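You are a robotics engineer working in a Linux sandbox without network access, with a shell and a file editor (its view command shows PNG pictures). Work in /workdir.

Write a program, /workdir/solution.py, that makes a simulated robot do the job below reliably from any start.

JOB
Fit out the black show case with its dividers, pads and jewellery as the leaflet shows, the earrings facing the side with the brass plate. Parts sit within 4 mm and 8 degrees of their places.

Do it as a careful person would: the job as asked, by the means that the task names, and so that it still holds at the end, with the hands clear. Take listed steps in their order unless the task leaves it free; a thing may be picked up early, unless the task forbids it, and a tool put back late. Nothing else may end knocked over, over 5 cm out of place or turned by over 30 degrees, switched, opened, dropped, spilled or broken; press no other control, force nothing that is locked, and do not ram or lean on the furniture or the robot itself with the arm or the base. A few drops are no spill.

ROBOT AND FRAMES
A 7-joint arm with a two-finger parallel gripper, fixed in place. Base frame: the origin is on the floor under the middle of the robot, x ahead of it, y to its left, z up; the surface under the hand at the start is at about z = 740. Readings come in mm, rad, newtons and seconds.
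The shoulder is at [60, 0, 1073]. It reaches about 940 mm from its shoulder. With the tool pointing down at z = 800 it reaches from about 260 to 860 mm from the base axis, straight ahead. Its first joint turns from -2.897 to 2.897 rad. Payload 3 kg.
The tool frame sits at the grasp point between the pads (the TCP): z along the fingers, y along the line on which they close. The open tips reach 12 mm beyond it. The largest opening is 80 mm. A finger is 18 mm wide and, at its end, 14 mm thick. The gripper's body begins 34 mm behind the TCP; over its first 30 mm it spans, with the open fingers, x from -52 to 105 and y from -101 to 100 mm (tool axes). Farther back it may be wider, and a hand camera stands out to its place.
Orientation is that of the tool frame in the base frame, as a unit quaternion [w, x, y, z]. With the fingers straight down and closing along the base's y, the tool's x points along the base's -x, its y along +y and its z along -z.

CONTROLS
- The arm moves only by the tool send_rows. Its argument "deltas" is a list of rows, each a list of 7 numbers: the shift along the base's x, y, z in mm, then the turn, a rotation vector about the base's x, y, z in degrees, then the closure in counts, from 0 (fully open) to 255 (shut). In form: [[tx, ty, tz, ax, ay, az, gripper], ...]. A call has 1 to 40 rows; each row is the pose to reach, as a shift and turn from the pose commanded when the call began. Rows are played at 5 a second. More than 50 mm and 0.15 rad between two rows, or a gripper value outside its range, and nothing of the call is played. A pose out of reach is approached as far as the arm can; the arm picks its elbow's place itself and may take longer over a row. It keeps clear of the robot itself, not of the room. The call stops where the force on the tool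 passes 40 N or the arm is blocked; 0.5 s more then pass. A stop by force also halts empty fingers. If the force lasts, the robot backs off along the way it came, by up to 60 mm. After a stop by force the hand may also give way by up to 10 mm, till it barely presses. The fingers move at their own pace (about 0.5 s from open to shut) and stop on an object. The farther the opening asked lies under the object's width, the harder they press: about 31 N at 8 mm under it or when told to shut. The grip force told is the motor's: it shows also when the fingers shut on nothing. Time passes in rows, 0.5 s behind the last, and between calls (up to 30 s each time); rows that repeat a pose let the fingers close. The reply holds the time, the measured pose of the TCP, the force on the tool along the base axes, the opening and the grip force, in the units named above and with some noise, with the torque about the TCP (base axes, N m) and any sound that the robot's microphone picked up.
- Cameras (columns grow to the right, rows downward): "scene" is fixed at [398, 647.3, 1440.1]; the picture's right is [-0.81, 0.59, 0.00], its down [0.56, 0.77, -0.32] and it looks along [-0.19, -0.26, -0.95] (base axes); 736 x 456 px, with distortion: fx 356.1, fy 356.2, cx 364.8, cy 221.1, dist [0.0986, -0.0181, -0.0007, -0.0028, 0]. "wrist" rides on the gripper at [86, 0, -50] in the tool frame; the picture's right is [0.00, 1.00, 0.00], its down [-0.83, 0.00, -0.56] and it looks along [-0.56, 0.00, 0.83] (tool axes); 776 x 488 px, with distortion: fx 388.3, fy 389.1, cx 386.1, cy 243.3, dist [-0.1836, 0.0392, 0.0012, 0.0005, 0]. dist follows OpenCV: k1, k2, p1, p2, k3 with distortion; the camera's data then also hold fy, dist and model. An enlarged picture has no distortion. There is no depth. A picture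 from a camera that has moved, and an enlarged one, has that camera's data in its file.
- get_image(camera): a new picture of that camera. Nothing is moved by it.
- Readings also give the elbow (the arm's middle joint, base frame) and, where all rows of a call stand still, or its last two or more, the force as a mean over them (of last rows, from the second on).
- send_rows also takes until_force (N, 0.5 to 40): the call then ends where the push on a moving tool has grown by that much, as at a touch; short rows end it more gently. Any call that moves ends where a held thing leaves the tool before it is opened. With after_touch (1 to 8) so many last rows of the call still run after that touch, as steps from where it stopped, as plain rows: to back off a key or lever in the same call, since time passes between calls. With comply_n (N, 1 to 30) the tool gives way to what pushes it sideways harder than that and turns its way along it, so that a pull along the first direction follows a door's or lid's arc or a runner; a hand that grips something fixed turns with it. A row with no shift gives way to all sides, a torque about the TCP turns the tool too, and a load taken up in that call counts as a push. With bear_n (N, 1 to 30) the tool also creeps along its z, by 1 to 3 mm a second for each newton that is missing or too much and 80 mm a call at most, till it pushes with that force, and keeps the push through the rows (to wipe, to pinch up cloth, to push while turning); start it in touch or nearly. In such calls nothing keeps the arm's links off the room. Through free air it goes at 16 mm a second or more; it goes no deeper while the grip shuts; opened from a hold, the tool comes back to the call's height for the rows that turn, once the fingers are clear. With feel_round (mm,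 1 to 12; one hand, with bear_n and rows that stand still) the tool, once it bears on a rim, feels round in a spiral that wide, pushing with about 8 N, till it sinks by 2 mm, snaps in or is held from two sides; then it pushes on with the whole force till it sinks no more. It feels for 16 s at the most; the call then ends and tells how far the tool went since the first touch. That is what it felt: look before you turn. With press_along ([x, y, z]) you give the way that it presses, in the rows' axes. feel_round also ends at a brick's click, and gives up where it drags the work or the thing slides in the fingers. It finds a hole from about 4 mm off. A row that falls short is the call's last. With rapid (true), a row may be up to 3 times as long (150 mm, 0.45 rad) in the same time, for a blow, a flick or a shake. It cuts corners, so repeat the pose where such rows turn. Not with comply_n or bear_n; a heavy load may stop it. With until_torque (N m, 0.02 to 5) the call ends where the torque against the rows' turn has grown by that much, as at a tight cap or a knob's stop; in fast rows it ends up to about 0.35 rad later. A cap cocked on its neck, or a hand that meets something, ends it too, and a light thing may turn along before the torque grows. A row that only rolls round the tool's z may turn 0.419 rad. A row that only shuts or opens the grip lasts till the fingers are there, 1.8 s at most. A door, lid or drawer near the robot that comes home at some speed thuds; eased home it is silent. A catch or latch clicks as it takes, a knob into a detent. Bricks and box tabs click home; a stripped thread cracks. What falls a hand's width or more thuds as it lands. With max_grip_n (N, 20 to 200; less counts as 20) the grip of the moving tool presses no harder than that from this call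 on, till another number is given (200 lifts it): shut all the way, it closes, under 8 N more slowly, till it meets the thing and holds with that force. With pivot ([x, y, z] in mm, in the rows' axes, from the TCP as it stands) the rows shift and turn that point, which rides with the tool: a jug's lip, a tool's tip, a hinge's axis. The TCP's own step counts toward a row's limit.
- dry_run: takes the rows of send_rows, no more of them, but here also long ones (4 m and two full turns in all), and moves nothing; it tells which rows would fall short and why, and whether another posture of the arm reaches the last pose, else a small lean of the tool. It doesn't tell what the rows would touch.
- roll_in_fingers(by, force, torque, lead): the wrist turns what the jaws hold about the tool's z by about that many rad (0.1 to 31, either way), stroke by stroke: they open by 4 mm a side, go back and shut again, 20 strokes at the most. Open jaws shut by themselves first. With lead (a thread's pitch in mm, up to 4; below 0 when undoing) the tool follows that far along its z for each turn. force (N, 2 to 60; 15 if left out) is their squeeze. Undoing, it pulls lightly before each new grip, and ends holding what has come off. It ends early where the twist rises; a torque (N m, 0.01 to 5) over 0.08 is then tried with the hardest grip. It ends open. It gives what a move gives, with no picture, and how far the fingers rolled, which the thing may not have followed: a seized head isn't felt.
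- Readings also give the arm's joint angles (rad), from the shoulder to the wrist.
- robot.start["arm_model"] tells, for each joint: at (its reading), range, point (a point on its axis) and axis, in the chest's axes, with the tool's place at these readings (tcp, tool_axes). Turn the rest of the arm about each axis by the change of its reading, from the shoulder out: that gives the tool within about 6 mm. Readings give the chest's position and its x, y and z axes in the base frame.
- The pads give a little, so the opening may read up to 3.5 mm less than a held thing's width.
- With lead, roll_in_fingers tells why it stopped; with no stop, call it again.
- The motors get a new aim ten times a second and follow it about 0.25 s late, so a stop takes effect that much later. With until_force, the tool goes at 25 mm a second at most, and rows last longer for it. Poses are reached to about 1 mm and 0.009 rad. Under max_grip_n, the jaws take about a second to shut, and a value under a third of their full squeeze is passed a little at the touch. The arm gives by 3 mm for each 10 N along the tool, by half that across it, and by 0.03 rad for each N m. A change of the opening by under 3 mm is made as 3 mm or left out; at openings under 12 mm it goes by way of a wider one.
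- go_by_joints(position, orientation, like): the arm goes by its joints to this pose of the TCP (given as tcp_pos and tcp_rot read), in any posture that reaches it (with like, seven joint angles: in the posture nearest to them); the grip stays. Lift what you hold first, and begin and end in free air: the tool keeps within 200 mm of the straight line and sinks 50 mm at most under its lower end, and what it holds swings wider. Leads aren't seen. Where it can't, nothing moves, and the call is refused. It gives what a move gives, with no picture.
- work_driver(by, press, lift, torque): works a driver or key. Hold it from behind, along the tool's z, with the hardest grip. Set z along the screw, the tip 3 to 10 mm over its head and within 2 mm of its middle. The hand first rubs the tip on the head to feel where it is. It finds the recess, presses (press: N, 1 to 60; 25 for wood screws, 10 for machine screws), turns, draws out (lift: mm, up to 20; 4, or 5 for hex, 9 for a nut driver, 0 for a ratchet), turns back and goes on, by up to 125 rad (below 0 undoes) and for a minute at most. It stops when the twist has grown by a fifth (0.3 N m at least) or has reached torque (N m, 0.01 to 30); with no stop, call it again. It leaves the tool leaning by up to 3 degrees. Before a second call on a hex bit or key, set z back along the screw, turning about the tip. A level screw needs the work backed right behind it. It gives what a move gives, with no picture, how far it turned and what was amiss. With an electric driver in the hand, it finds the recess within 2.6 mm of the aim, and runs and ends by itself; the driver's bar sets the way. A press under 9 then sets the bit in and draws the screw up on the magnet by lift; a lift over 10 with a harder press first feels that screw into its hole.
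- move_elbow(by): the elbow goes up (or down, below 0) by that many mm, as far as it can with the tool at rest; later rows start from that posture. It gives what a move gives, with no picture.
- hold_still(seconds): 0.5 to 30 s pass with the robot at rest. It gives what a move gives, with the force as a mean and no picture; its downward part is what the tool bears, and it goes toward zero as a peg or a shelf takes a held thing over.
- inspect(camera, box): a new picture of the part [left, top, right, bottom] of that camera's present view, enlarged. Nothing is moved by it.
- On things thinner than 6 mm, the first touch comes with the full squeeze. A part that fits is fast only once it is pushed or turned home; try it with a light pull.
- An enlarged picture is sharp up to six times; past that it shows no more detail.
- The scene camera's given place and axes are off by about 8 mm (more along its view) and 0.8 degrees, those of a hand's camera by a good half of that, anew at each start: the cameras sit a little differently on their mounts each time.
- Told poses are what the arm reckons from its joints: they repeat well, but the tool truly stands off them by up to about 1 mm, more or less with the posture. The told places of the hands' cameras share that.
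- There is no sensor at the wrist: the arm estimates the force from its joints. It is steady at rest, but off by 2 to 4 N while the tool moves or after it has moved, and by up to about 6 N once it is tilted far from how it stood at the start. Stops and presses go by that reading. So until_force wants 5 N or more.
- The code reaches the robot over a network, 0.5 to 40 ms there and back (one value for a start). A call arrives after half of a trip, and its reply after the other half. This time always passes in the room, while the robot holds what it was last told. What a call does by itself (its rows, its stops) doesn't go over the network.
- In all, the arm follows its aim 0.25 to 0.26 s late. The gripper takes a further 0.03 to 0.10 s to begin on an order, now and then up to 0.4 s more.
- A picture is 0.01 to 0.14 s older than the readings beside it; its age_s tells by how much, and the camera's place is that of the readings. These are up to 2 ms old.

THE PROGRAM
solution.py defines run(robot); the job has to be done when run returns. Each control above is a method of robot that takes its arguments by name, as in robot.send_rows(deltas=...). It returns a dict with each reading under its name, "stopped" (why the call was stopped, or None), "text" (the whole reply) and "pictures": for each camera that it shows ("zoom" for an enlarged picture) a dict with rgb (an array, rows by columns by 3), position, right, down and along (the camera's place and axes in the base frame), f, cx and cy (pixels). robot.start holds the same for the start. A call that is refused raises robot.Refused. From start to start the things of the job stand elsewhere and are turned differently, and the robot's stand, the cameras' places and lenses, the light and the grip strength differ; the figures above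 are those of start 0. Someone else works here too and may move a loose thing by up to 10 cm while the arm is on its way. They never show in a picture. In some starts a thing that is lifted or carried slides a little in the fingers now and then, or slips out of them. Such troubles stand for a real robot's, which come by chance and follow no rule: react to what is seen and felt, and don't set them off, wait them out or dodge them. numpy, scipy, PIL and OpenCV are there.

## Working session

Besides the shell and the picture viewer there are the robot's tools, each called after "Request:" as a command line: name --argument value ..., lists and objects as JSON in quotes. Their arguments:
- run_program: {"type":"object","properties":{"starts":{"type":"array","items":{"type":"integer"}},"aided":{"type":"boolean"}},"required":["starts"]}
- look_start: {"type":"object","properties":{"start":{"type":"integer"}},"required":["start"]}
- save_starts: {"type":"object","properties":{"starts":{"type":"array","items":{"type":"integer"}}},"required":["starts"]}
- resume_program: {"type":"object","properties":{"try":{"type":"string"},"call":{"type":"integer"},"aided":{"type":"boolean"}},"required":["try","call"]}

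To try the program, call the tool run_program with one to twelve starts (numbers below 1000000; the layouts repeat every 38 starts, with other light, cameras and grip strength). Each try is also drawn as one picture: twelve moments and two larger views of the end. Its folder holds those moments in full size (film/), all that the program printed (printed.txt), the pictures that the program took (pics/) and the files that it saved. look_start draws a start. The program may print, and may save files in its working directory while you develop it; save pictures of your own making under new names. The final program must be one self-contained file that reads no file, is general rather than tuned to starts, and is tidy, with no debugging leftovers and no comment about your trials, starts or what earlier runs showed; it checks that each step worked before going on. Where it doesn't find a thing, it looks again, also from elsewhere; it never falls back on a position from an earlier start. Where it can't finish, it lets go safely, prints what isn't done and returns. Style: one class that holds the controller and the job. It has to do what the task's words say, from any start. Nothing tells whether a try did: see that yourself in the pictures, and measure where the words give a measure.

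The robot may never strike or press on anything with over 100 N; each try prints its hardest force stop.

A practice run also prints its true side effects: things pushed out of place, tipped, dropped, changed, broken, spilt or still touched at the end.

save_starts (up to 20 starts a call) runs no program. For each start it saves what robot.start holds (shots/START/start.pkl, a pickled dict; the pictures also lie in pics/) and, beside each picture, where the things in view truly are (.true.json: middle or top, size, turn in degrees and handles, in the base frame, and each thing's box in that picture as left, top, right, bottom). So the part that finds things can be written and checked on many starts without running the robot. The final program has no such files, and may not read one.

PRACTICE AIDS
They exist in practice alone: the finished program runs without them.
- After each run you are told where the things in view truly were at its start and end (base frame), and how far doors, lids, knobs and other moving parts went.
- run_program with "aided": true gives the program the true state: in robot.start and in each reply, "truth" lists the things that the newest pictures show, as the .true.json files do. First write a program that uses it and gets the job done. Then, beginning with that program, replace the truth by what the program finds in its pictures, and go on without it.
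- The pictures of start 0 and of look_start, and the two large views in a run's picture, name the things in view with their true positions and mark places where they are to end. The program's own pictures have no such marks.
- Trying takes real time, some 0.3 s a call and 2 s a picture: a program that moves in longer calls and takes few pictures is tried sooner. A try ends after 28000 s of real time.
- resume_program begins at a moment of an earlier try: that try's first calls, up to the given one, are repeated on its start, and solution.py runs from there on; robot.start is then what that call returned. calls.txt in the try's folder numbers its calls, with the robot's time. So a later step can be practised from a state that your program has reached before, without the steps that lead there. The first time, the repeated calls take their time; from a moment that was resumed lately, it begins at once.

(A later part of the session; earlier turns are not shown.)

```bash
cd /workdir && cat src/b_vision.py src/c_arm.py
```

```text
# ---------------------------------------------------------------- pictures and edge fits

# The logarithms of red / green and green / blue, each with its span, and the range of green.
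COLOURS = {
    "cloth": ((0.27, 0.1), (0.15, 0.1), (0, 1.1)),
    "cream": ((0.07, 0.11), (0.12, 0.13), (0.42, 1.1)),
    "blue": ((-0.15, 0.25), (-0.5, 0.28), (0, 1.1)),
    "red": ((1.05, 0.45), (-0.15, 0.28), (0, 1.1)),
    "wood": ((0.3, 0.13), (0.46, 0.16), (0, 1.1)),
    "pale wood": ((0.14, 0.16), (0.3, 0.14), (0.4, 1.1)),
    "brass": ((0.4, 0.25), (0.85, 0.65), (0, 1.1)),
    "gold": ((0.25, 0.35), (1.1, 0.75), (0, 1.1)),
    "silver": ((0.05, 0.12), (0.03, 0.12), (0.2, 1.1)),
    "pink": ((0.45, 0.25), (-0.12, 0.17), (0, 1.1)),
    "black": ((0.06, 0.13), (0.02, 0.12), (0, 0.42)),
    "teal": ((-0.87, 0.5), (0.06, 0.25), (0, 1.1)),
}


def project(view, points):
    """Pixels of points given in the camera's axes."""
    depth = np.maximum(points[..., 2], 1)
    x, y = points[..., 0] / depth, points[..., 1] / depth
    k1, k2, p1, p2, k3 = view.dist
    r = np.minimum(x * x + y * y, 3)
    gain = 1 + r * (k1 + r * (k2 + r * k3))
    return np.stack([x * gain + 2 * p1 * x * y + p2 * (r + 2 * x * x),
                     y * gain + p1 * (r + 2 * y * y) + 2 * p2 * x * y], -1) * view.focal + view.centre


def sample(image, pixels, kind=cv2.INTER_LINEAR):
    pixels = pixels.astype(np.float32)
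    return cv2.remap(image, pixels[..., 0], pixels[..., 1], kind, borderMode=cv2.BORDER_REPLICATE)


def in_sight(view, points, blockers=(), border=4):
    """Which points of the base frame lie in the picture with nothing in front of them."""
    local = carry(inverse(view.camera), points)
    pixels, size = project(view, local), np.array(view.image.shape[1::-1])
    seen = (local[:, 2] > 15) & ((pixels > border) & (pixels < size - border)).all(1)
    seen[seen] = ~hidden(view.camera[:3, 3], points[seen], [*view.fingers, *blockers])
    return seen


def visible_edges(view, form, pose, blockers):
    eye = carry(inverse(pose), view.camera[:3, 3])
    edges = np.vstack([form.edges, *[cone_outline(cone, eye) for cone in form.cones]])
    towards = unit(eye - edges[:, :3])
    facing = np.maximum((edges[:, 6:9] * towards).sum(1), (edges[:, 9:] * towards).sum(1))
    seen = (facing > 0.12) & (np.abs((edges[:, 3:6] * towards).sum(1)) < 0.96)
    if form.bore:
        at_top = edges[:, :2] + towards[:, :2] * (form.height - edges[:, 2:3]) / towards[:, 2:]
        seen &= (np.hypot(*edges[:, :2].T) > form.bore + 0.1) | (np.hypot(*at_top.T) < form.bore + 0.01)
    edges, own = edges[seen], [placed(solid, pose, -0.5) for solid in form.solids if not form.bore]
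    return edges[in_sight(view, carry(pose, edges[:, :3]), [*own, *blockers])]


def find_edges(view, to_camera, edges, reach):
    """Seeks a step in colour up to reach pixels across each sample: where, which way, how clear."""
    pixels = project(view, carry(to_camera, edges[:, :3]))
    along = unit(project(view, carry(to_camera, edges[:, :3] + 0.1 * edges[:, 3:6])) - pixels)
    across = np.c_[-along[:, 1], along[:, 0]]
    offsets = np.arange(-reach - 3, reach + 3.1, 0.5)
    rays = pixels[:, None] + across[:, None] * offsets[:, None]
    profile = np.mean([sample(view.image, rays + k * along[:, None], cv2.INTER_CUBIC)
                       for k in (-2, -1, 0, 1, 2)], 0)
    slope = 2 * gaussian_filter1d(profile, 1.6, axis=1, order=1)
    size = np.linalg.norm(slope, axis=2)
    contrast = np.linalg.norm(slope / (gaussian_filter1d(profile, 3, axis=1) + 0.06), axis=2)
    peaks = (size[:, 1:-1] > size[:, :-2]) & (size[:, 1:-1] >= size[:, 2:])
    merit = peaks * (np.abs(offsets[1:-1]) <= reach) * np.minimum(contrast[:, 1:-1], 0.25)
    merit *= np.exp(-(offsets[1:-1] / reach) ** 2)
    rows, best = np.arange(len(edges)), merit.argmax(1) + 1
    before, at, after = size[rows, best - 1], size[rows, best], size[rows, best + 1]
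    offset = offsets[best] + np.clip(0.25 * (before - after) / (before - 2 * at + after - 1e-9), -1, 1)
    clear = np.clip((contrast[rows, best] - 0.03) / 0.08, 0, 1) * (merit.max(1) > 0)
    return pixels + across * offset[:, None], across, clear


def fit_edges(views, samples, model, spread, reaches, start=0.0):
    """Finds the numbers x, expected within spread of zero, that lay the samples on the edges seen.

    model(x) gives the shape's pose in each view's camera, samples(x) its visible samples there.
    Returns x and the share of the samples that lie on an edge.
    """
    spread, x, support = np.array(spread, float), np.zeros(len(spread)) + start, 0.0
    for reach in reaches:
        sets = samples(x)
        if sum(len(edges) for edges in sets) < 12:
            return x, 0.0
        found = [find_edges(view, to_camera, edges, reach) if len(edges) else None
                 for view, to_camera, edges in zip(views, model(x), sets)]

        def misses(numbers):
            return np.concatenate([((project(view, carry(to_camera, edges[:, :3])) - hit[0]) * hit[1]).sum(1)
                                   for view, to_camera, edges, hit in zip(views, model(numbers), sets, found)
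                                   if hit])

        clear, miss = np.concatenate([hit[2] for hit in found if hit]), misses(x)
        slopes = np.array([(misses(x + nudge) - miss) * 1e3 for nudge in np.diag(spread) * 1e-3]).T
        step = np.zeros(len(x))
        for _ in range(6):
            weight = clear / (1 + ((miss + slopes @ step) / (0.3 * reach)) ** 2) ** 2 * 4 / reach
            step = -np.linalg.solve(slopes.T @ (slopes * weight[:, None]) + np.eye(len(x)),
                                    slopes.T @ (weight * miss) + x / spread)
        x = x + step * spread
        support = np.mean(clear * np.exp(-((miss + slopes @ step) / 1.2) ** 2))
    return x, support


def fit_pose(views, form, pose, spread, reaches, blockers=(), pivot=None, start=0.0):
    """Fits a shape near a pose; spread holds for shifts along and turns about the pivot's axes."""
    pivot = pose @ flat(0, 0, form.height / 2) if pivot is None else pivot
    rest, eyes = inverse(pivot) @ pose, [inverse(view.camera) for view in views]

    def moved(x):
        return pivot @ twist(x) @ rest

    x, support = fit_edges(views, lambda x: [visible_edges(v, form, moved(x), blockers) for v in views],
                           lambda x: [eye @ moved(x) for eye in eyes], spread, reaches, start)
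    return moved(x), support


def edge_field(colours, blur=0.0):
    """The edges of a picture as vectors of twice their angle, up to one long."""
    colours = cv2.GaussianBlur(colours, (0, 0), blur) if blur else colours
    dx, dy = (cv2.Sobel(np.log(colours + 0.06), -1, *order) / 8 for order in ((1, 0), (0, 1)))
    field = np.dstack([(dx * dx - dy * dy).sum(2), 2 * (dx * dy).sum(2)])
    return -field / ((dx * dx + dy * dy).sum(2) + 0.07 ** 2)[..., None]


def best_fit(views, form, starts, spread, reaches, blockers=(), pivot=None, draws=2000):
    """Rates many poses scattered round the starts, fits the most likely ones and keeps the best."""
    nudges = np.random.default_rng(0).uniform(-1.4, 1.4, (draws, 6)) * spread
    turns, fits = Rotation.from_rotvec(nudges[:, 3:]).as_matrix(), []
    fields = [cv2.GaussianBlur(view.field, (0, 0), reaches[0] / 4) for view in views]
    for start in starts:
        about, rating = start @ flat(0, 0, form.height / 2) if pivot is None else pivot, np.zeros(draws)
        for view, field in zip(views, fields):
            edges = visible_edges(view, form, start, blockers)
            edges = edges[::len(edges) // 150 + 1]
            if len(edges):
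                ends = carry(inverse(about) @ start, np.vstack([edges[:, :3], edges[:, :3] + edges[:, 3:6]]))
                ends = ends @ turns.transpose(0, 2, 1) + nudges[:, None, :3]
                pixels, ahead = np.split(project(view, carry(inverse(view.camera) @ about, ends)), 2, 1)
                (u, v), found = unit(ahead - pixels).transpose(2, 0, 1), sample(field, pixels)
                rating += (found[..., 0] * (u * u - v * v) + found[..., 1] * 2 * u * v).sum(1)
        fits += [fit_pose(views, form, start, spread, reaches, blockers, pivot, nudge)
                 for nudge in (0.0, *nudges[np.argsort(-rating)[:5]])]
    return max(fits, key=lambda fit: fit[1])


def plan_view(view, z, step, blockers=()):
    """The picture laid out on a level plane: its colours, its edges and where it is known."""
    eye, along = view.camera[:3, 3], view.camera[:3, 2]
    distance = (z - eye[2]) / min(along[2], -0.6)
    frame = flat(*(eye + along * distance)[:2], z, heading(view.camera[:3, 0]))
    half = np.array([1.15, 0.8]) * distance
    u, v = np.meshgrid(*[np.arange(-h, h, step) for h in half])
    points = carry(frame, np.stack([u, v, 0 * u], -1))
    known = in_sight(view, points[::3, ::3].reshape(-1, 3), blockers).reshape(u[::3, ::3].shape)
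    known = np.repeat(np.repeat(known, 3, 0), 3, 1)[:u.shape[0], :u.shape[1]].astype(np.float32)
    smooth = cv2.GaussianBlur(view.image, (0, 0), 0.4 + 100 * step / distance)
    colours = sample(smooth, project(view, carry(inverse(view.camera), points)))
    return SimpleNamespace(colours=colours, field=edge_field(colours) * known[..., None], known=known,
                           corner=frame @ flat(*-half, 0))


def search(view, form, floor, colour, count, blockers=()):
    """The most likely places of a shape that stands on a level floor, as (score, pose).

    A place scores for edges along the shape's outline, and for the colour just within it only.
    """
    size = np.hypot(*form.half)
    step = 0.33 * np.sqrt(size)
    edges = form.outline
    plan = plan_view(view, floor + edges[0, 2], step, blockers)
    paint = (tint(plan.colours, colour) * plan.known).astype(np.float32) if colour else 0 * plan.known
    layers, reach = (*plan.field.transpose(2, 0, 1), plan.known, paint), int(size / step) + 5
    best, best_yaw = np.full(paint.shape, -9, np.float32), np.zeros(paint.shape)
    for yaw in np.arange(0, 2 * np.pi / form.turns, 1.6 * step / size) if form.turns else [0.0]:
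        points, tangents = edges[:, :3] @ turn(UP * yaw).T / step, edges[:, 3:6] @ turn(UP * yaw).T
        angles, inward = 2 * heading(tangents.T), 2.2 * np.cross(UP, tangents)
        kernels = np.zeros((4, 2 * reach + 1, 2 * reach + 1), np.float32)
        for layer, offset, weights in ((0, 0, np.cos(angles)), (1, 0, np.sin(angles)), (2, 0, 1),
                                       (3, inward, 1), (3, -inward, -1)):
            cells = np.round(points + offset).astype(int) + reach
            np.add.at(kernels[layer], (cells[:, 1], cells[:, 0]), weights / len(edges))
        cosine, sine, seen, painted = (cv2.filter2D(layer, -1, kernel, borderType=cv2.BORDER_CONSTANT)
                                       for layer, kernel in zip(layers, kernels))
        score = (cosine + sine + painted) / np.maximum(seen, 0.8)
        best_yaw[score > best] = yaw
        best = np.maximum(best, score)
    found = []
    for _ in range(count):
        row, column = np.unravel_index(best.argmax(), best.shape)
        yaw = best_yaw[row, column]
        found.append((best[row, column], plan.corner @ flat(column * step, row * step, -edges[0, 2], yaw)))
        taken = cv2.boxPoints(((float(column), float(row)), tuple((2 * form.half + 10) / step), yaw / DEG))
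        cv2.fillConvexPoly(best, taken.astype(np.int32), -9)
    return found


def tint(colours, name):
    """How well the colours, given as red, green and blue, match the named one: from 0 to 1."""
    red, green, blue = np.moveaxis(np.log(colours + 0.02), -1, 0)
    (warm, warm_span), (yellow, yellow_span), (darkest, lightest) = COLOURS[name]
    match = np.exp(-((red - green - warm) / warm_span) ** 4 - ((green - blue - yellow) / yellow_span) ** 4)
    return match * (colours[..., 1] >= darkest) * (colours[..., 1] <= lightest)


def colours_at(views, points, blockers=()):
    """The colours that the views show at points of the base frame, one row for each sight."""
    colours = [sample(view.image, project(view, carry(inverse(view.camera), points))[None])[0]
               [in_sight(view, points, blockers)] for view in views]
    return np.vstack([np.zeros((0, 3)), *colours])


def find_case(view, guesses=(), blockers=()):
    """The pose of the case in a picture and how well its edges fit there."""
    places = search(view, CASE, TABLE_Z + BOARD_HEIGHT, "black", 2, blockers)
    return best_fit([view], CASE, [*guesses, *[pose for _, pose in places]], (10, 10, 9, 0.01, 0.01, 0.025),
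                    (6, 4, 3, 2), blockers, draws=4000)


def calibrate(views, sightings, mount):
    """Fits the camera's place on the hand and the level pose of the case that the views show."""
    spread = np.array([6, 6, 6, 0.008, 0.008, 0.008, 15, 15, 8, 0.05])
    case = levelled(sightings[0])
    rim = CASE.edges[::12, :3]
    marks = [project(view, carry(inverse(view.camera) @ alike(CASE, pose, case), rim))
             for view, pose in zip(views, sightings)]

    def model(x):
        return [inverse(view.tool @ mount @ twist(x[:6])) @ case @ flat(*x[6:]) for view in views]

    def misses(x):
        return np.r_[x / spread, np.ravel([project(view, carry(to_camera, rim)) - mark
                                           for view, to_camera, mark in zip(views, model(x), marks)]) / 3]

    x = least_squares(misses, np.zeros(10), x_scale=spread, loss="soft_l1").x
    mount, case = mount @ twist(x[:6]), case @ flat(*x[6:])
    for view in views:
        view.camera = view.tool @ mount
    edges = [visible_edges(view, CASE, case, ()) for view in views]
    x, support = fit_edges(views, lambda _: edges, model, spread, (4, 3, 2))
    return mount @ twist(x[:6]), case @ flat(*x[6:]), support


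# ---------------------------------------------------------------- the controller and the job

def thing(form, colour=None):
    """Something on the table; seat is its pose in the case's axes once it has been put in."""
    name = form.kind if colour in (None, form.kind) else f"{colour} {form.kind}"
    return SimpleNamespace(name=name, form=form, colour=colour, pose=None, seat=None)


class ShowCaseFitter:
    """Moves the arm, keeps track of the things on the table and does the job."""

    def __init__(self, robot):
        self.robot = robot
        self.grip = 0
        self.note(robot.start)
        self.aim = self.tool
        picture = robot.start["pictures"]["wrist"]
        self.told_mount = inverse(self.tool) @ pose_of(picture["position"], self.camera_axes(picture))
        self.mount = self.told_mount
        model = robot.start["arm_model"]
        self.shoulder = np.add(robot.start["chest position"], model["point"][1])
        low, high = model["range"][6]
        self.yaw_range = (-high + 0.1, -low - 0.1)

        self.table_z, self.middle = TABLE_Z, None
        self.facing = heading(self.tool[:3, 3] - self.shoulder)
        self.case, self.board, self.leaflet = thing(CASE), thing(BOARD, "cloth"), thing(LEAFLET)
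        self.divider_holder, self.card_holder = thing(DIVIDER_HOLDER, "wood"), thing(CARD_HOLDER, "wood")
        self.parts = [thing(step.form, step.colour) for step in STEPS]
        self.things = [self.case, self.board, self.leaflet, self.divider_holder, self.card_holder, *self.parts]
        self.held = self.hold = None
        self.holder_home = None

    # ------------------------------------------------------------ readings

    def note(self, reply):
        w, x, y, z = reply["tcp_rot"]
        self.tool = pose_of(reply["tcp_pos"], Rotation.from_quat([x, y, z, w]).as_matrix())
        self.force = np.array(reply["force"], float)
        self.opening = reply["grip_width"]
        self.stopped = reply["stopped"]

    @staticmethod
    def camera_axes(picture):
        axes = np.array([picture["right"], picture["down"], picture["along"]]).T
        return Rotation.from_matrix(axes).as_matrix()

    def look(self):
        """A picture of the hand camera, with the arm at rest."""
        self.note(self.robot.hold_still(seconds=0.5))
        picture = self.robot.get_image(camera="wrist")["pictures"]["wrist"]
        # The camera's axes are told more finely than the tool's.
        self.tool = pose_of(self.tool[:3, 3], self.camera_axes(picture) @ self.told_mount[:3, :3].T)
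        image = picture["rgb"].astype(np.float32) / 255
        return SimpleNamespace(
            image=image, field=edge_field(image, 0.8), tool=self.tool, camera=self.tool @ self.mount,
            focal=np.array([picture["f"], picture.get("fy", picture["f"])]),
            centre=np.array([picture["cx"], picture["cy"]]), dist=picture.get("dist", np.zeros(5)), places={},
            fingers=[placed(box(*corners), self.tool, 1.2) for corners in finger_boxes(self.opening)])

    # ------------------------------------------------------------ reach and clearance

    def lean_and_yaw(self, pose):
        """Splits the tool's turn; the yaw is unwrapped the way the last joint can go."""
        lean = swing(-UP, pose[:3, 2])
        middle = heading(pose[:3, 3] - self.shoulder) + np.mean(self.yaw_range)
        yaw = heading((turn(-lean) @ pose[:3, :3] @ TOOL_DOWN)[:, 0])
        return lean, middle + (yaw - middle + np.pi) % (2 * np.pi) - np.pi

    def stretch(self, pose):
        """The distance from the shoulder to the wrist."""
        arm = pose[:3, 3] - 207 * pose[:3, 2] - self.shoulder
        along = arm @ pose[:3, 2]
        return np.hypot(np.linalg.norm(arm - along * pose[:3, 2]) - 88, along)

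    def in_reach(self, pose):
        yaw = self.lean_and_yaw(pose)[1] - heading(pose[:3, 3] - self.shoulder)
        return 235 < self.stretch(pose) < 710 and self.yaw_range[0] < yaw < self.yaw_range[1]

    def reaches(self, *poses):
        """Asks the arm whether it can go through these poses."""
        path = [pose for start, end in zip((self.aim, *poses), poses)
                for pose in self.between(start, end, 300, 0.8)]
        try:
            return "fall short" not in self.robot.dry_run(deltas=self.rows(path))["text"]
        except self.robot.Refused:
            return False

    def solids(self, without=(), grow=0.0):
        """What is known to stand in the room, less these things and the one in the hand."""
        return [placed(solid, item.pose, grow) for item in self.things
                if item.pose is not None and not any(item is other for other in (self.held, *without))
                for solid in item.form.solids]

    def room(self, poses, points, without=()):
        """How far points that ride with the tool stay clear of everything at these poses."""
        points = np.vstack([carry(pose, points) for pose in poses])
        return min(gap(points, self.solids(without)), points[:, 2].min() - self.table_z)

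    def hand_points(self):
        load = [carry(self.hold, self.held.form.edges[:, :3])] if self.held else []
        return np.vstack([HAND_BODY, finger_points(self.opening)[::3], *load])

    # ------------------------------------------------------------ motion

    def between(self, start, end, step=45.0, angle=0.14):
        """Poses along a straight line, as far apart as two rows may be."""
        (lean0, yaw0), (lean1, yaw1) = self.lean_and_yaw(start), self.lean_and_yaw(end)
        shift = end[:3, 3] - start[:3, 3]
        count = np.ceil(max(np.linalg.norm(shift) / step, 1,
                            (np.linalg.norm(lean1 - lean0) + abs(yaw1 - yaw0)) / angle))
        return [pose_of(start[:3, 3] + k * shift,
                        turn(lean0 + k * (lean1 - lean0)) @ tool_axes(yaw0 + k * (yaw1 - yaw0)))
                for k in np.arange(1, count + 1) / count]

    def rows(self, poses):
        return [[*map(float, pose[:3, 3] - self.aim[:3, 3]),
                 *map(float, turn_vector(pose[:3, :3] @ self.aim[:3, :3].T) / DEG), self.grip]
                for pose in poses]

    def follow(self, poses, **options):
        """Plays the poses as rows and tells whether the arm got to the last one."""
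        for first in range(0, len(poses), 40):
            part = poses[first:first + 40]
            reply = self.robot.send_rows(deltas=self.rows(part), **options)
            self.note(reply)
            self.aim = part[-1]
            if self.stopped or "out of reach" in reply["text"]:
                self.aim = self.tool
                return False
        return True

    def move(self, pose, step=45.0, **options):
        return self.follow(self.between(self.aim, pose, step), **options)

    def rise(self, height, step=10.0):
        return self.move(shifted(self.aim, UP * height), step)

    def open_to(self, opening):
        grip = int(np.clip(round(255 * (1 - opening / 80)), 0, 255))
        if grip != self.grip:
            self.grip = grip
            self.follow([self.aim])

    def travel(self, pose):
        """Goes up, across and down to a pose, as low as the things on the way allow."""
        points, step = self.hand_points(), 35.0 if self.held else 45.0

        def raised(corner, height):
            return shifted(corner, UP * max(0.0, self.table_z + height - carry(corner, points)[:, 2].min()))

        hub = pose_of(self.shoulder * (1, 1, 0) + turn(UP * self.facing) @ (480, 0, self.table_z + 120))
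        for hubs, height in product(((), (self.aim, pose)), range(64, 200, 22)):
            corners = [raised(corner, height) for corner in
                       (self.aim, *[pose_of(hub[:3, 3], end[:3, :3]) for end in hubs], pose)]
            across = [p for start, end in zip(corners, corners[1:]) for p in self.between(start, end, step)]
            needed = min(14, self.room(corners[:1], points) - 1, self.room(corners[-1:], points) - 1)
            if all(map(self.in_reach, across)) and self.room(across, points) > max(needed, 4):
                return self.follow(self.between(self.aim, corners[0], 20) + across
                                   + self.between(corners[-1], pose, 20))
        return False

    def camera_pose(self, target, distance, yaw, slant):
        """The tool's pose that has the camera look at a point, slant off the vertical."""
        axes = tool_axes(yaw, slant - np.arccos(self.mount[2, 2]))
        return pose_of(target - axes @ carry(self.mount, (0, -0.08 * distance, distance)), axes)

    def view_of(self, target, distance, yaws, slants=(30, 38, 46, 54, 62, 20, 10), without=()):
        """A picture of a point from the first of these sides that the hand can get to."""
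        for yaw, slant in product(yaws, slants):
            pose = self.camera_pose(np.array(target), distance, yaw, slant * DEG)
            eye = carry(pose, self.mount[:3, 3])
            if (self.in_reach(pose) and self.room([pose], self.hand_points()) > 14
                    and not hidden(eye, np.array([target]) + 8 * UP, self.solids(without, -1))[0]
                    and self.reaches(pose) and self.travel(pose)):
                return self.look()
        return None
```

```bash
cd /workdir && cat src/d_find.py src/e_job.py
```

```text
    # ------------------------------------------------------------ finding things

    def set_case(self, pose):
        self.case.pose = pose
        for part in self.parts:
            if part.seat is not None:
                part.pose = pose @ part.seat

    def sweep_for_case(self):
        """Looks along the table until the case shows clearly."""
        first, best = np.clip(self.facing, -0.2, 0.8), (None, 0.0)
        for side in first + np.array([0, -0.8, 0.8, -1.6, 1.6]):
            target = turn(UP * side) @ (560, 0, TABLE_Z + 30)
            view = self.view_of(target, 470, [side], (25, 32, 40))
            if view is not None:
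                best = max(best, find_case(view), key=lambda fit: fit[1])
                if best[1] > 0.75:
                    break
        return levelled(best[0]) if best[1] > 0.55 else None

    def measure_case(self):
        """Finds the case, the camera's true place on the hand and the side with the brass plate."""
        case = self.sweep_for_case()
        if case is None:
            return False
        outward = heading(case[:3, 3] - self.shoulder)
        skew = (heading(case[:3, 0]) - outward + np.pi / 4) % (np.pi / 2) - np.pi / 4
        self.facing = outward + (skew if abs(skew) < 25 * DEG else 0)
        # Until it is found, the leaflet is taken to stand close behind the case.
        self.leaflet.pose = flat(*case[:2, 3], TABLE_Z, self.facing - np.pi / 2) @ flat(0, 225, 0)
        top = carry(case, (0, 0, CASE_HEIGHT))
        views = [self.view_of(top, distance, self.facing + np.array(yaws) * DEG, slants) for distance, yaws, slants in (
            (250, (-90, -75, -60), (25, 34)), (250, (0,), (48, 54, 60)), (250, (90, 75), (25, 34)),
            (250, (170, 150, 130), (15, 5, 0)), (380, (0,), (22, 30, 38)))]
        views = [view for view in views if view is not None]
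        self.leaflet.pose = None
        for _ in range(3 if len(views) > 2 else 0):
            sightings = [find_case(view, [case])[0] for view in views]
            self.mount, case, support = calibrate(views, sightings, self.told_mount)
            if support > 0.72:
                self.case.pose, self.middle, self.table_z = case, case[:3, 3], case[2, 3] - BOARD_HEIGHT
                return views
        return False

    def find_plate(self, views):
        """Turns the case's axes so that the brass plate is at -y."""
        plate = np.array([(x, -CASE_OUTER[1] - 0.6, z) for x, z in product(range(-20, 21, 4), (12, 15, 18))])
        sides = [self.case.pose, self.case.pose @ flat(0, 0, 0, np.pi)]
        for more in (None, *sides):
            if more is not None:
                yaws = heading(more[:3, 1]) + np.array([0, 25, -25, 50, -50]) * DEG
                view = self.view_of(carry(more, (0, -CASE_OUTER[1], 24)), 150, yaws, (45, 35, 25, 15))
                views = [] if view is None else [view]
            for side in sides:
                facing = [view for view in views if unit(carry(inverse(side), view.camera[:3, 3]) - plate[0])[1] < -0.2]
                colours = colours_at(facing, carry(side, plate), self.solids())
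                if len(colours) > 10 and np.median(tint(colours, "brass")) > 0.5:
                    self.case.pose = side
                    return True
        return False

    def survey(self, places):
        """Pictures from above these places, given from where the case first stood."""
        frame = flat(*self.middle, self.facing - np.pi / 2)
        views = [self.view_of(carry(frame, (x, y, 0)), 400, [self.facing], range(22, 60, 4), self.things)
                 for x, y in places]
        return [view for view in views if view is not None]

    def spot(self, views):
        """Seeks all the missing things in the pictures, the large ones first."""
        finders = {"board": self.find_board, "leaflet": self.find_leaflet, "long": self.find_divider,
                   "short": self.find_divider, "card": self.find_card}
        missing = [item for item in self.things if item.pose is None and item is not self.held]
        for item in sorted(missing, key=lambda item: {"bangle": 1, "ring": 2}.get(item.form.kind, 0)):
            if views and (item is self.board or self.board.pose is not None):
                item.pose = finders.get(item.form.kind, self.find_loose)(item, views)

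    def blockers(self, item):
        return self.solids([item, self.board], 0.3)

    def find_board(self, item, views):
        places = [place for view in views
                  for place in search(view, BOARD, self.table_z, item.colour, 1, self.blockers(item))]
        pose, support = best_fit(views, BOARD, [pose for _, pose in places], (8, 8, 0.3, 0.001, 0.001, 0.02),
                                 (8, 4, 2), self.blockers(item), draws=500)
        return alike(BOARD, pose, flat(0, 0, 0, self.facing - np.pi / 2)) if support > 0.6 else None

    def find_leaflet(self, item, views):
        pose = self.board.pose @ flat(0, BOARD.half[1] + 140, 0)
        for spread, reaches in (((90, 50, 0.5, 0.001, 0.001, 0.3), (32, 16, 8, 4, 2)),
                                ((20, 12, 1, 0.005, 0.001, 0.05), (12, 8, 4, 2))):
            pose, support = best_fit(views, LEAFLET, [pose], spread, reaches, self.blockers(item), draws=4000)
        return pose if support > 0.6 else None

    def find_divider(self, item, views):
        if self.divider_holder.pose is None:
            return None
        slots = [self.divider_holder.pose @ flat(0, y, 5) for y in (-35, 0, 35)]
        slots = [slot for slot in slots if self.is_free(item, slot)]
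        if not slots:
            return None
        pose, support = best_fit(views, item.form, slots, (15, 3, 1, 0.02, 0.003, 0.03), (6, 4, 2),
                                 self.blockers(item), draws=800)
        return pose if support > 0.45 and self.coloured(item, pose, views) else None

    def find_card(self, item, views):
        if self.card_holder.pose is None:
            return None
        head = np.array([(x, 0, z) for x, z in product(range(-22, 23, 4), (52, 56, 60))])
        upright = alike(CARD_HOLDER, self.card_holder.pose, self.board.pose) @ flat(0, 0, 4)
        starts = [upright @ pose_of((x, 0, 0), turn([lean, 0, 0]))
                  for x, lean in product(range(-110, 111, 4), (0.09, -0.09))]
        start = max(starts, key=lambda pose: tint(colours_at(views, carry(pose, head)), item.colour).sum())
        pose, support = best_fit(views, CARD, [start], (4, 1, 1, 0.08, 0.01, 0.02), (6, 4, 2), self.blockers(item))
        if support < 0.4 or not self.coloured(item, pose, views):
            return None
        # Earrings on the side in view hide much of the card's own colour.
        body = colours_at(views, carry(pose, head * (0.8, 1, 2) - 82 * UP), self.blockers(item))
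        bare = len(body) > 10 and tint(body, item.colour).mean() > 0.85
        front_in_view = carry(inverse(pose), views[0].camera[:3, 3])[1] < 0
        return pose @ flat(0, 0, 0, np.pi if bare == front_in_view else 0)

    def find_loose(self, item, views):
        """Tries the most likely places of a thing that lies on the board or near it."""
        form, places, tried = item.form, [], []
        for view in views:
            if form.kind not in view.places:
                view.places[form.kind] = search(view, form, self.table_z + BOARD_HEIGHT,
                                                item.colour if form.turns else None, 6, self.blockers(item))
            places += view.places[form.kind]
        for _, pose in sorted(places, key=lambda place: -place[0]):
            near_board = (np.abs((inverse(self.board.pose) @ pose)[:2, 3]) < BOARD.half + 160).all()
            if (len(tried) < 4 and near_board and self.is_free(item, pose)
                    and all(np.linalg.norm(pose[:2, 3] - other) > 6 for other in tried)):
                tried.append(pose[:2, 3])
                doubt = 15 if form is CARD_HOLDER else 5
                pose, support = max((self.settle(item, pose @ flat(0, 0, 0, yaw), views, doubt)
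                                     for yaw in ((0, np.pi / 2) if form is CREAM else (0,))), key=lambda fit: fit[1])
                if support > 0.35 and self.coloured(item, pose, views):
                    return pose
        return None

    def is_free(self, item, pose):
        """Whether a thing's middle could be there, beside the others that are known."""
        others = [other for other in self.parts + [self.card_holder] if other is not item and other.pose is not None]
        return all((np.abs(carry(inverse(other.pose), pose[:3, 3])[:2]) > other.form.half + 3).any()
                   for other in others)

    def coloured(self, item, pose, views):
        """Whether the pictures show the thing's own colour there."""
        form = item.form
        if form is CARD:
            points = np.array([(x, 0, z) for x, z in product(range(-20, 21, 4), (53, 59))])
        elif form.turns:
            points = form.outline[:, :3] * (*np.maximum(1 - 5 / form.half, 0), 1)
        else:
            rim, bore = np.split(form.outline[:, :3], 2)
            points = np.vstack([(rim + bore) / 2, bore - 3 * UP])
        colours = colours_at(views, carry(pose, points), self.blockers(item))
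        if len(colours) < 5:
            return False
        if form.turns:
            return tint(colours, item.colour).mean() > 0.3
        return item.colour == max(("gold", "silver"), key=lambda metal: tint(colours, metal).mean())

    def resting(self, form, pose):
        """The ways a shape may lie near a pose: on the board, on the table or aslant on the step."""
        board = self.board.pose
        local = carry(inverse(board) @ pose, (0, 0, form.height / 2))[:2]
        axis = (np.abs(local) - BOARD.half).argmax()
        beyond, outward = abs(local[axis]) - BOARD.half[axis], board[:3, axis] * np.sign(local[axis])
        yaw = heading(pose[:3, 0])
        radius = np.abs(outward @ turn(UP * yaw))[:2] @ form.half if form.turns else form.half[0]
        ways = [(BOARD_HEIGHT, 0.0)] * int(beyond < 8) + [(0.0, 0.0)] * int(beyond > radius - 8)
        if -8 < beyond < radius + 10:
            ways += [(BOARD_HEIGHT / k, np.arcsin(BOARD_HEIGHT / (k * radius))) for k in (1.25, 1.7)]
        middle = carry(pose, (0, 0, form.height / 2))[:2]
        poses = []
        for height, slope in ways:
            axes = turn(np.cross(UP, outward) * slope) @ turn(UP * yaw)
            poses.append(pose_of((*(middle - axes[:2, 2] * form.height / 2), self.table_z + height), axes))
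        return poses

    def settle(self, item, pose, views, doubt):
        """Fits a loose thing that lies within about doubt of a pose."""
        form, fits = item.form, []
        twist_doubt = min(doubt, 4) / form.half.max() if form.turns else 1e-3
        for start in self.resting(form, pose):
            level = tilt_of(start) < 0.01
            sway = 0.004 if level else 0.3 * tilt_of(start)
            fit, support = best_fit(views, form, [start], (doubt, doubt, 0.5 if level else 2, sway, sway, twist_doubt),
                                    (8, 4, 2), self.blockers(item), draws=1000 if level else 3000)
            fits.append((fit, support + 0.03 * level))
        return max(fits, key=lambda fit: fit[1])

    def seek(self, item, last=None):
        """Looks for a missing thing: where it last was, all over the board, then round the board."""
        if last is not None:
            view = self.view_of(last[:3, 3], 380, [self.facing], range(22, 60, 4), self.things)
            self.spot([] if view is None else [view])
        for places in (SURVEY, WIDER_SURVEY):
            if item.pose is None:
                self.spot(self.survey(places))
        return item.pose is not None

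    def lose(self, item):
        """Forgets where a thing is; with a divider or a card, its holder is in doubt too."""
        for holder, forms in ((self.divider_holder, (LONG, SHORT)), (self.card_holder, (CARD,))):
            if item is holder or any(item.form is form for form in forms):
                for other in self.things:
                    if other is holder or other.seat is None and any(other.form is form for form in forms):
                        other.pose = None
        item.pose = item.seat = None

    def close_view(self, item):
        """A picture of a thing from near by; dividers and cards are seen from their sides."""
        form = item.form
        yaws = self.facing + np.array([0, -30, 30, -60, 60, 90]) * DEG
        slants = (30, 38, 46, 54, 62, 20)
        if form.half[1] < 3:
            across = heading(alike(LONG, item.pose, flat(0, 0, 0, self.facing - np.pi / 2))[:3, 1])
            yaws, slants = across + np.array([0, -25, 25, 180, -50, 50]) * DEG, (46, 54, 62, 38, 30)
        return self.view_of(carry(item.pose, (0, 0, form.height / 2)), 150 + 1.1 * form.half.max(), yaws, slants, [item])

    def refit(self, item, views, doubt):
        """Measures a thing anew and tells whether it is still about where it was."""
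        form = item.form
        if form.half[1] < 3:
            spread = (doubt, doubt / 2, 1, 0.05, 0.005, doubt / 2 / form.half[0])
            pose, support = best_fit(views, form, [item.pose], spread, (8, 4, 2), self.blockers(item))
        else:
            pose, support = self.settle(item, item.pose, views, doubt)
        if support < 0.45 or not self.coloured(item, pose, views[:1]):
            return False
        item.pose = pose
        return True

    def examine(self, item):
        """Measures a thing from near by, seeking it anew if it has gone. Returns the picture."""
        last = None
        for _ in range(3):
            if item.pose is None and not self.seek(item, last):
                return None
            view = self.close_view(item)
            if view is not None and self.refit(item, [view], 4):
                return view
            last = item.pose
            self.lose(item)
        return None

    def held_solids(self, view):
        return [placed(solid, view.tool @ self.hold, 1.0) for solid in self.held.form.solids] if self.held else []

    def refit_case(self, view, doubt):
        """Measures the case, with the dividers that are in it, and tells whether it was there."""
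        dividers = [part for part in self.parts if part.seat is not None and part.form.half[1] == 2]
        form = joined(CASE, [(part.form, part.seat) for part in dividers])
        blockers = self.solids([self.case, self.board, *dividers], 0.5) + self.held_solids(view)
        pose, support = best_fit([view], form, [self.case.pose], (doubt, doubt, 0.5, 0.001, 0.001, doubt / 130),
                                 (4 + doubt, 4, 2), blockers, draws=int(400 * doubt))
        if support > 0.5:
            self.set_case(pose)
        return support > 0.5

    def seek_case(self):
        """Finds the case again after it has been moved."""
        for shift in (0, -150, 150):
            target = carry(self.case.pose, (shift, 0, CASE_HEIGHT))
            view = self.view_of(target, 400, [self.facing], range(22, 60, 4), self.things)
            if view is not None:
                pose, support = find_case(view, [self.case.pose], self.held_solids(view))
                if support > 0.6:
                    self.set_case(alike(CASE, flat(*pose[:2, 3], self.case.pose[2, 3], heading(pose[:3, 0])), self.case.pose))
                    return self.refit_case(view, 4)
        return False

    # ------------------------------------------------------------ choosing a grip

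    def stance(self, item):
        """The pose in which the jaws take a thing: they set a leaning card or divider upright."""
        return levelled(item.pose) if item.form.half[1] < 3 else item.pose

    def strain(self, pose):
        """What it costs the arm to work at a pose."""
        if not (self.in_reach(pose) and self.in_reach(shifted(pose, 70 * UP))):
            return np.inf
        lean, yaw = self.lean_and_yaw(pose)
        return ((np.linalg.norm(lean) / (16 * DEG)) ** 2 + max(0.0, self.stretch(pose) - 685) ** 2 / 300
                + 0.1 * abs(yaw - heading(pose[:3, 3] - self.shoulder) - 0.5) ** 2)

    def squeeze(self, pose, opening, without):
        """What it costs that the hand comes near other things on its way down to a pose."""
        way = [shifted(pose, height * UP) for height in (0, 4, 22, 45)]
        fingers = finger_points(opening)
        floor, beside = self.room(way[:1], fingers, without), self.room(way[1:], fingers, without)
        body = self.room(way, HAND_BODY, without) if floor > 0.6 and beside > 1.5 else 0
        return max(0.0, 5.5 - beside) ** 2 / 3 + max(0.0, 16 - body) ** 2 / 25 if body > 6 else np.inf

    def plan(self, item, goals, spare=False, along=()):
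        """The best grip that serves both where a thing is and at one of the goals."""
        known, stance, options = {}, self.stance(item), []

        def rated(rate, pose, *more):
            key = (rate.__name__, (np.round(pose, 3) + 0.0).tobytes(), more[:1])
            if key not in known:
                known[key] = rate(pose, *more)
            return known[key]

        for grip, goal in product(GRIPS[item.form.kind], goals):
            take, put = stance @ grip.pose, goal @ grip.pose
            cost = grip.cost + rated(self.strain, take) + rated(self.strain, put)
            if cost < np.inf and spare >= grip.spare:
                options.append((cost + 0.1 * (2 - take[:3, 0] @ put[:3, 0]), grip, goal))
        plans, least = [], np.inf
        for cost, grip, goal in sorted(options, key=lambda option: option[0]):
            if cost > least + 1 and len(plans) > 3:
                break
            take, put = stance @ grip.pose, goal @ grip.pose
            extra, opening = min((rated(self.squeeze, take, grip.width + 2 * play, [item]) + 1.5 - play / 4,
                                  grip.width + 2 * play) for play in (6, 3.5))
            if extra < np.inf:
                cost += extra + rated(self.squeeze, put, grip.width + 5, [item, *along])
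                if cost < np.inf:
                    least = min(least, cost)
                    plans.append(SimpleNamespace(cost=cost, grip=grip, goal=goal, take=take, put=put,
                                                 opening=opening + (8 if item.form is CARD else 0)))
        for plan in sorted(plans, key=lambda plan: plan.cost)[:12]:
            high_take, high_put = shifted(plan.take, 70 * UP), shifted(plan.put, 70 * UP)
            if self.reaches(high_take, plan.take, high_take, high_put, plan.put):
                return plan
        return None

    # ------------------------------------------------------------ taking and putting

    def take(self, item, plan, view):
        """Grips a thing that the view has just shown."""
        self.open_to(plan.opening)
        if not self.travel(shifted(plan.take, 42 * UP)):
            return False
        near = self.look()
        if not (self.is_there(item, near) and self.refit(item, [view, near], 1.5)):
            return False
        if not self.move(self.stance(item) @ plan.grip.pose, 5, until_force=7):
            self.rise(40)
            return False
        self.open_to(0)
        if abs(self.opening + 1 - plan.grip.width) > 4.5:
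            self.let_go(plan.opening)
            return False
        self.held, self.hold = item, inverse(plan.grip.pose)
        return True

    def is_there(self, item, view):
        spread = (1.5, 1.5, 1.5, 0.02, 0.02, 0.02)
        return fit_pose([view], item.form, item.pose, spread, (6, 4, 2), self.blockers(item))[1] > 0.4

    def let_go(self, opening):
        """Opens a little and goes straight up."""
        if self.held:
            self.held.pose, self.held = self.tool @ self.hold, None
        self.open_to(opening)
        self.rise(45)

    def refit_held(self, view, doubt):
        """Measures how the thing sits in the fingers and tells whether it is still there."""
        form = self.held.form
        spin = 0.04 * doubt if form.turns == 4 else 0.01
        spread = (doubt, 0.6, doubt, 0.012, 0.025 * doubt, spin)
        pose, support = best_fit([view], form, [view.tool @ self.hold], spread, (8, 4, 2), (), view.tool,
                                 int(500 * doubt))
        if support > 0.4:
            self.hold = inverse(view.tool) @ pose
        return support > 0.4

    def refit_base(self, view, step, doubt):
        """Measures what a part goes into or onto, and returns the pose of the part's seat."""
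        if not self.refit_case(view, doubt) and (doubt > 2 or step.seat[2, 3] == CASE_FLOOR):
            return None
        if step.seat[2, 3] == CASE_FLOOR:
            return self.case.pose @ step.seat
        pad = next(part for part in self.parts if part.seat is not None and part.form.half[0] == PAD_HALF
                   and np.hypot(*(part.seat - step.seat)[:2, 3]) < 10)
        pose, support = fit_pose([view], pad.form, pad.pose, (0.7, 0.7, 0.5, 0.003, 0.003, 0.01), (4, 3, 2),
                                 self.blockers(pad) + self.held_solids(view))
        return alike(pad.form, pose if support > 0.45 else pad.pose, self.case.pose) @ flat(0, 0, step.seat[2, 3] - CASE_FLOOR)

    def line_up(self, step, goal):
        """Brings the held part to just above the mouth of its seat, measuring both together."""
        item, height = self.held, step.mouth + 4
        spun = inverse(self.case.pose @ step.seat) @ goal
        corners = np.array([(x, y, 0) for x, y in product(*zip(-item.form.half, item.form.half))])
        if not self.travel(shifted(goal, (height + 32) * UP) @ inverse(self.hold)):
            return None
        for attempt in range(7):
            view = self.look()
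            if not (self.refit_held(view, 1.5) or self.refit_held(view, 8)):
                return None
            seat = self.refit_base(view, step, 4 if attempt == 0 else 1)
            if seat is None:
                return None
            now = view.tool @ self.hold
            wanted = shifted(levelled(seat @ spun), height * UP)
            if not item.form.turns:
                wanted = alike(item.form, wanted, now)
            miss = carry(wanted, corners) - carry(now, corners)
            self.dev("miss", (miss @ wanted[:3, :3])[[0, 3]], self.force)
            if np.abs(miss[:, :2]).max() < step.play + 0.05 * attempt and np.abs(miss[:, 2]).max() < 1.2:
                break
            # The joints stick; come in the same way each time, so that the arm's error repeats.
            aim = wanted @ inverse(now) @ (self.aim if attempt else view.tool)
            aside = pose_of(aim[:3, 3] + turn(UP * heading(aim[:3, 3])) @ (1.5, 2.5, 5), turn(UP * 0.03) @ aim[:3, :3])
            if not self.follow(self.between(self.aim, aside, 10) + [aside] + [shifted(aim, k * UP) for k in (3, 1.5, 0)]):
                return None
        return levelled(seat @ spun)

    def insert(self, step, seat):
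        """Lowers the lined-up part and tells how far it has stayed above its seat."""
        def height():
            return (self.tool @ self.hold)[2, 3] - seat[2, 3]

        start, end = height(), step.drop if step.drop else -1.0
        levels = np.r_[np.arange(start - 1.3, step.mouth - 3, -1.3), np.arange(step.mouth - 3, end + 3, -3), end + 2, end + 1, end]
        self.follow([shifted(self.aim, (level - start) * UP) for level in levels], until_force=6)
        return height() - step.drop

    def check_seat(self, item, step):
        """Looks at a part that has been put in; tells how far off it is, in mm and rad."""
        view = self.close_view(item)
        if view is None or not (self.refit_case(view, 3) or self.seek_case()):
            return None
        goal = alike(item.form, self.case.pose @ step.seat, item.pose)
        tips = np.minimum(2 / item.form.half[::-1], 0.05)
        pose, support = best_fit([view], item.form, [goal, item.pose], (1.5, 1.5, 2, *tips, 0.02), (6, 4, 2),
                                 self.blockers(item))
        if support < 0.4:
            return None
        item.pose = pose
        middle = (0, 0, item.form.height / 2)
        return (np.linalg.norm(carry(pose, middle) - carry(goal, middle)),
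                np.linalg.norm(turn_vector(inverse(goal) @ alike(item.form, pose, goal))))

    # ------------------------------------------------------------ the job

    def choose(self, step):
        """The nearest of the loose parts that suit a step."""
        parts = [part for part in self.parts
                 if part.form is step.form and part.colour == step.colour and part.seat is None]
        return min(parts, key=lambda part: np.inf if part.pose is None
                   else np.hypot(*(part.pose[:3, 3] - self.shoulder)[:2]))

    def goals(self, step):
        count = step.form.turns or len(ALL_ROUND)
        seat = shifted(self.case.pose @ step.seat, step.drop * UP)
        return [seat @ flat(0, 0, 0, 2 * np.pi * k / count) for k in range(count)]

    def fit_part(self, step):
        item = self.choose(step)
        for _ in range(3):
            view = self.examine(item)
            if view is None:
                return False
            plan = self.plan(item, self.goals(step))
            if plan is None:
                return False
            if not self.take(item, plan, view):
                continue
            self.rise(14, 3)
            seat = self.line_up(step, shifted(plan.goal, -step.drop * UP))
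            if seat is None:
                return False
            self.insert(step, seat)
            self.let_go(plan.grip.width + 5)
            off = self.check_seat(item, step)
            if off is not None and off[0] < 3.3 and off[1] < 6.5 * DEG:
                item.seat = inverse(self.case.pose) @ item.pose
                if item.form.half[1] == 2:
                    item.seat = alike(item.form, step.seat, item.seat)
                return True
            return False
        return False

    def prepare(self):
        views = self.measure_case()
        if not views:
            return False
        self.spot(self.survey(SURVEY))
        return self.board.pose is not None and self.find_plate(views)

    def do_job(self, first=0):
        for step in STEPS[first:]:
            if not self.fit_part(step):
                return False
        return True
```

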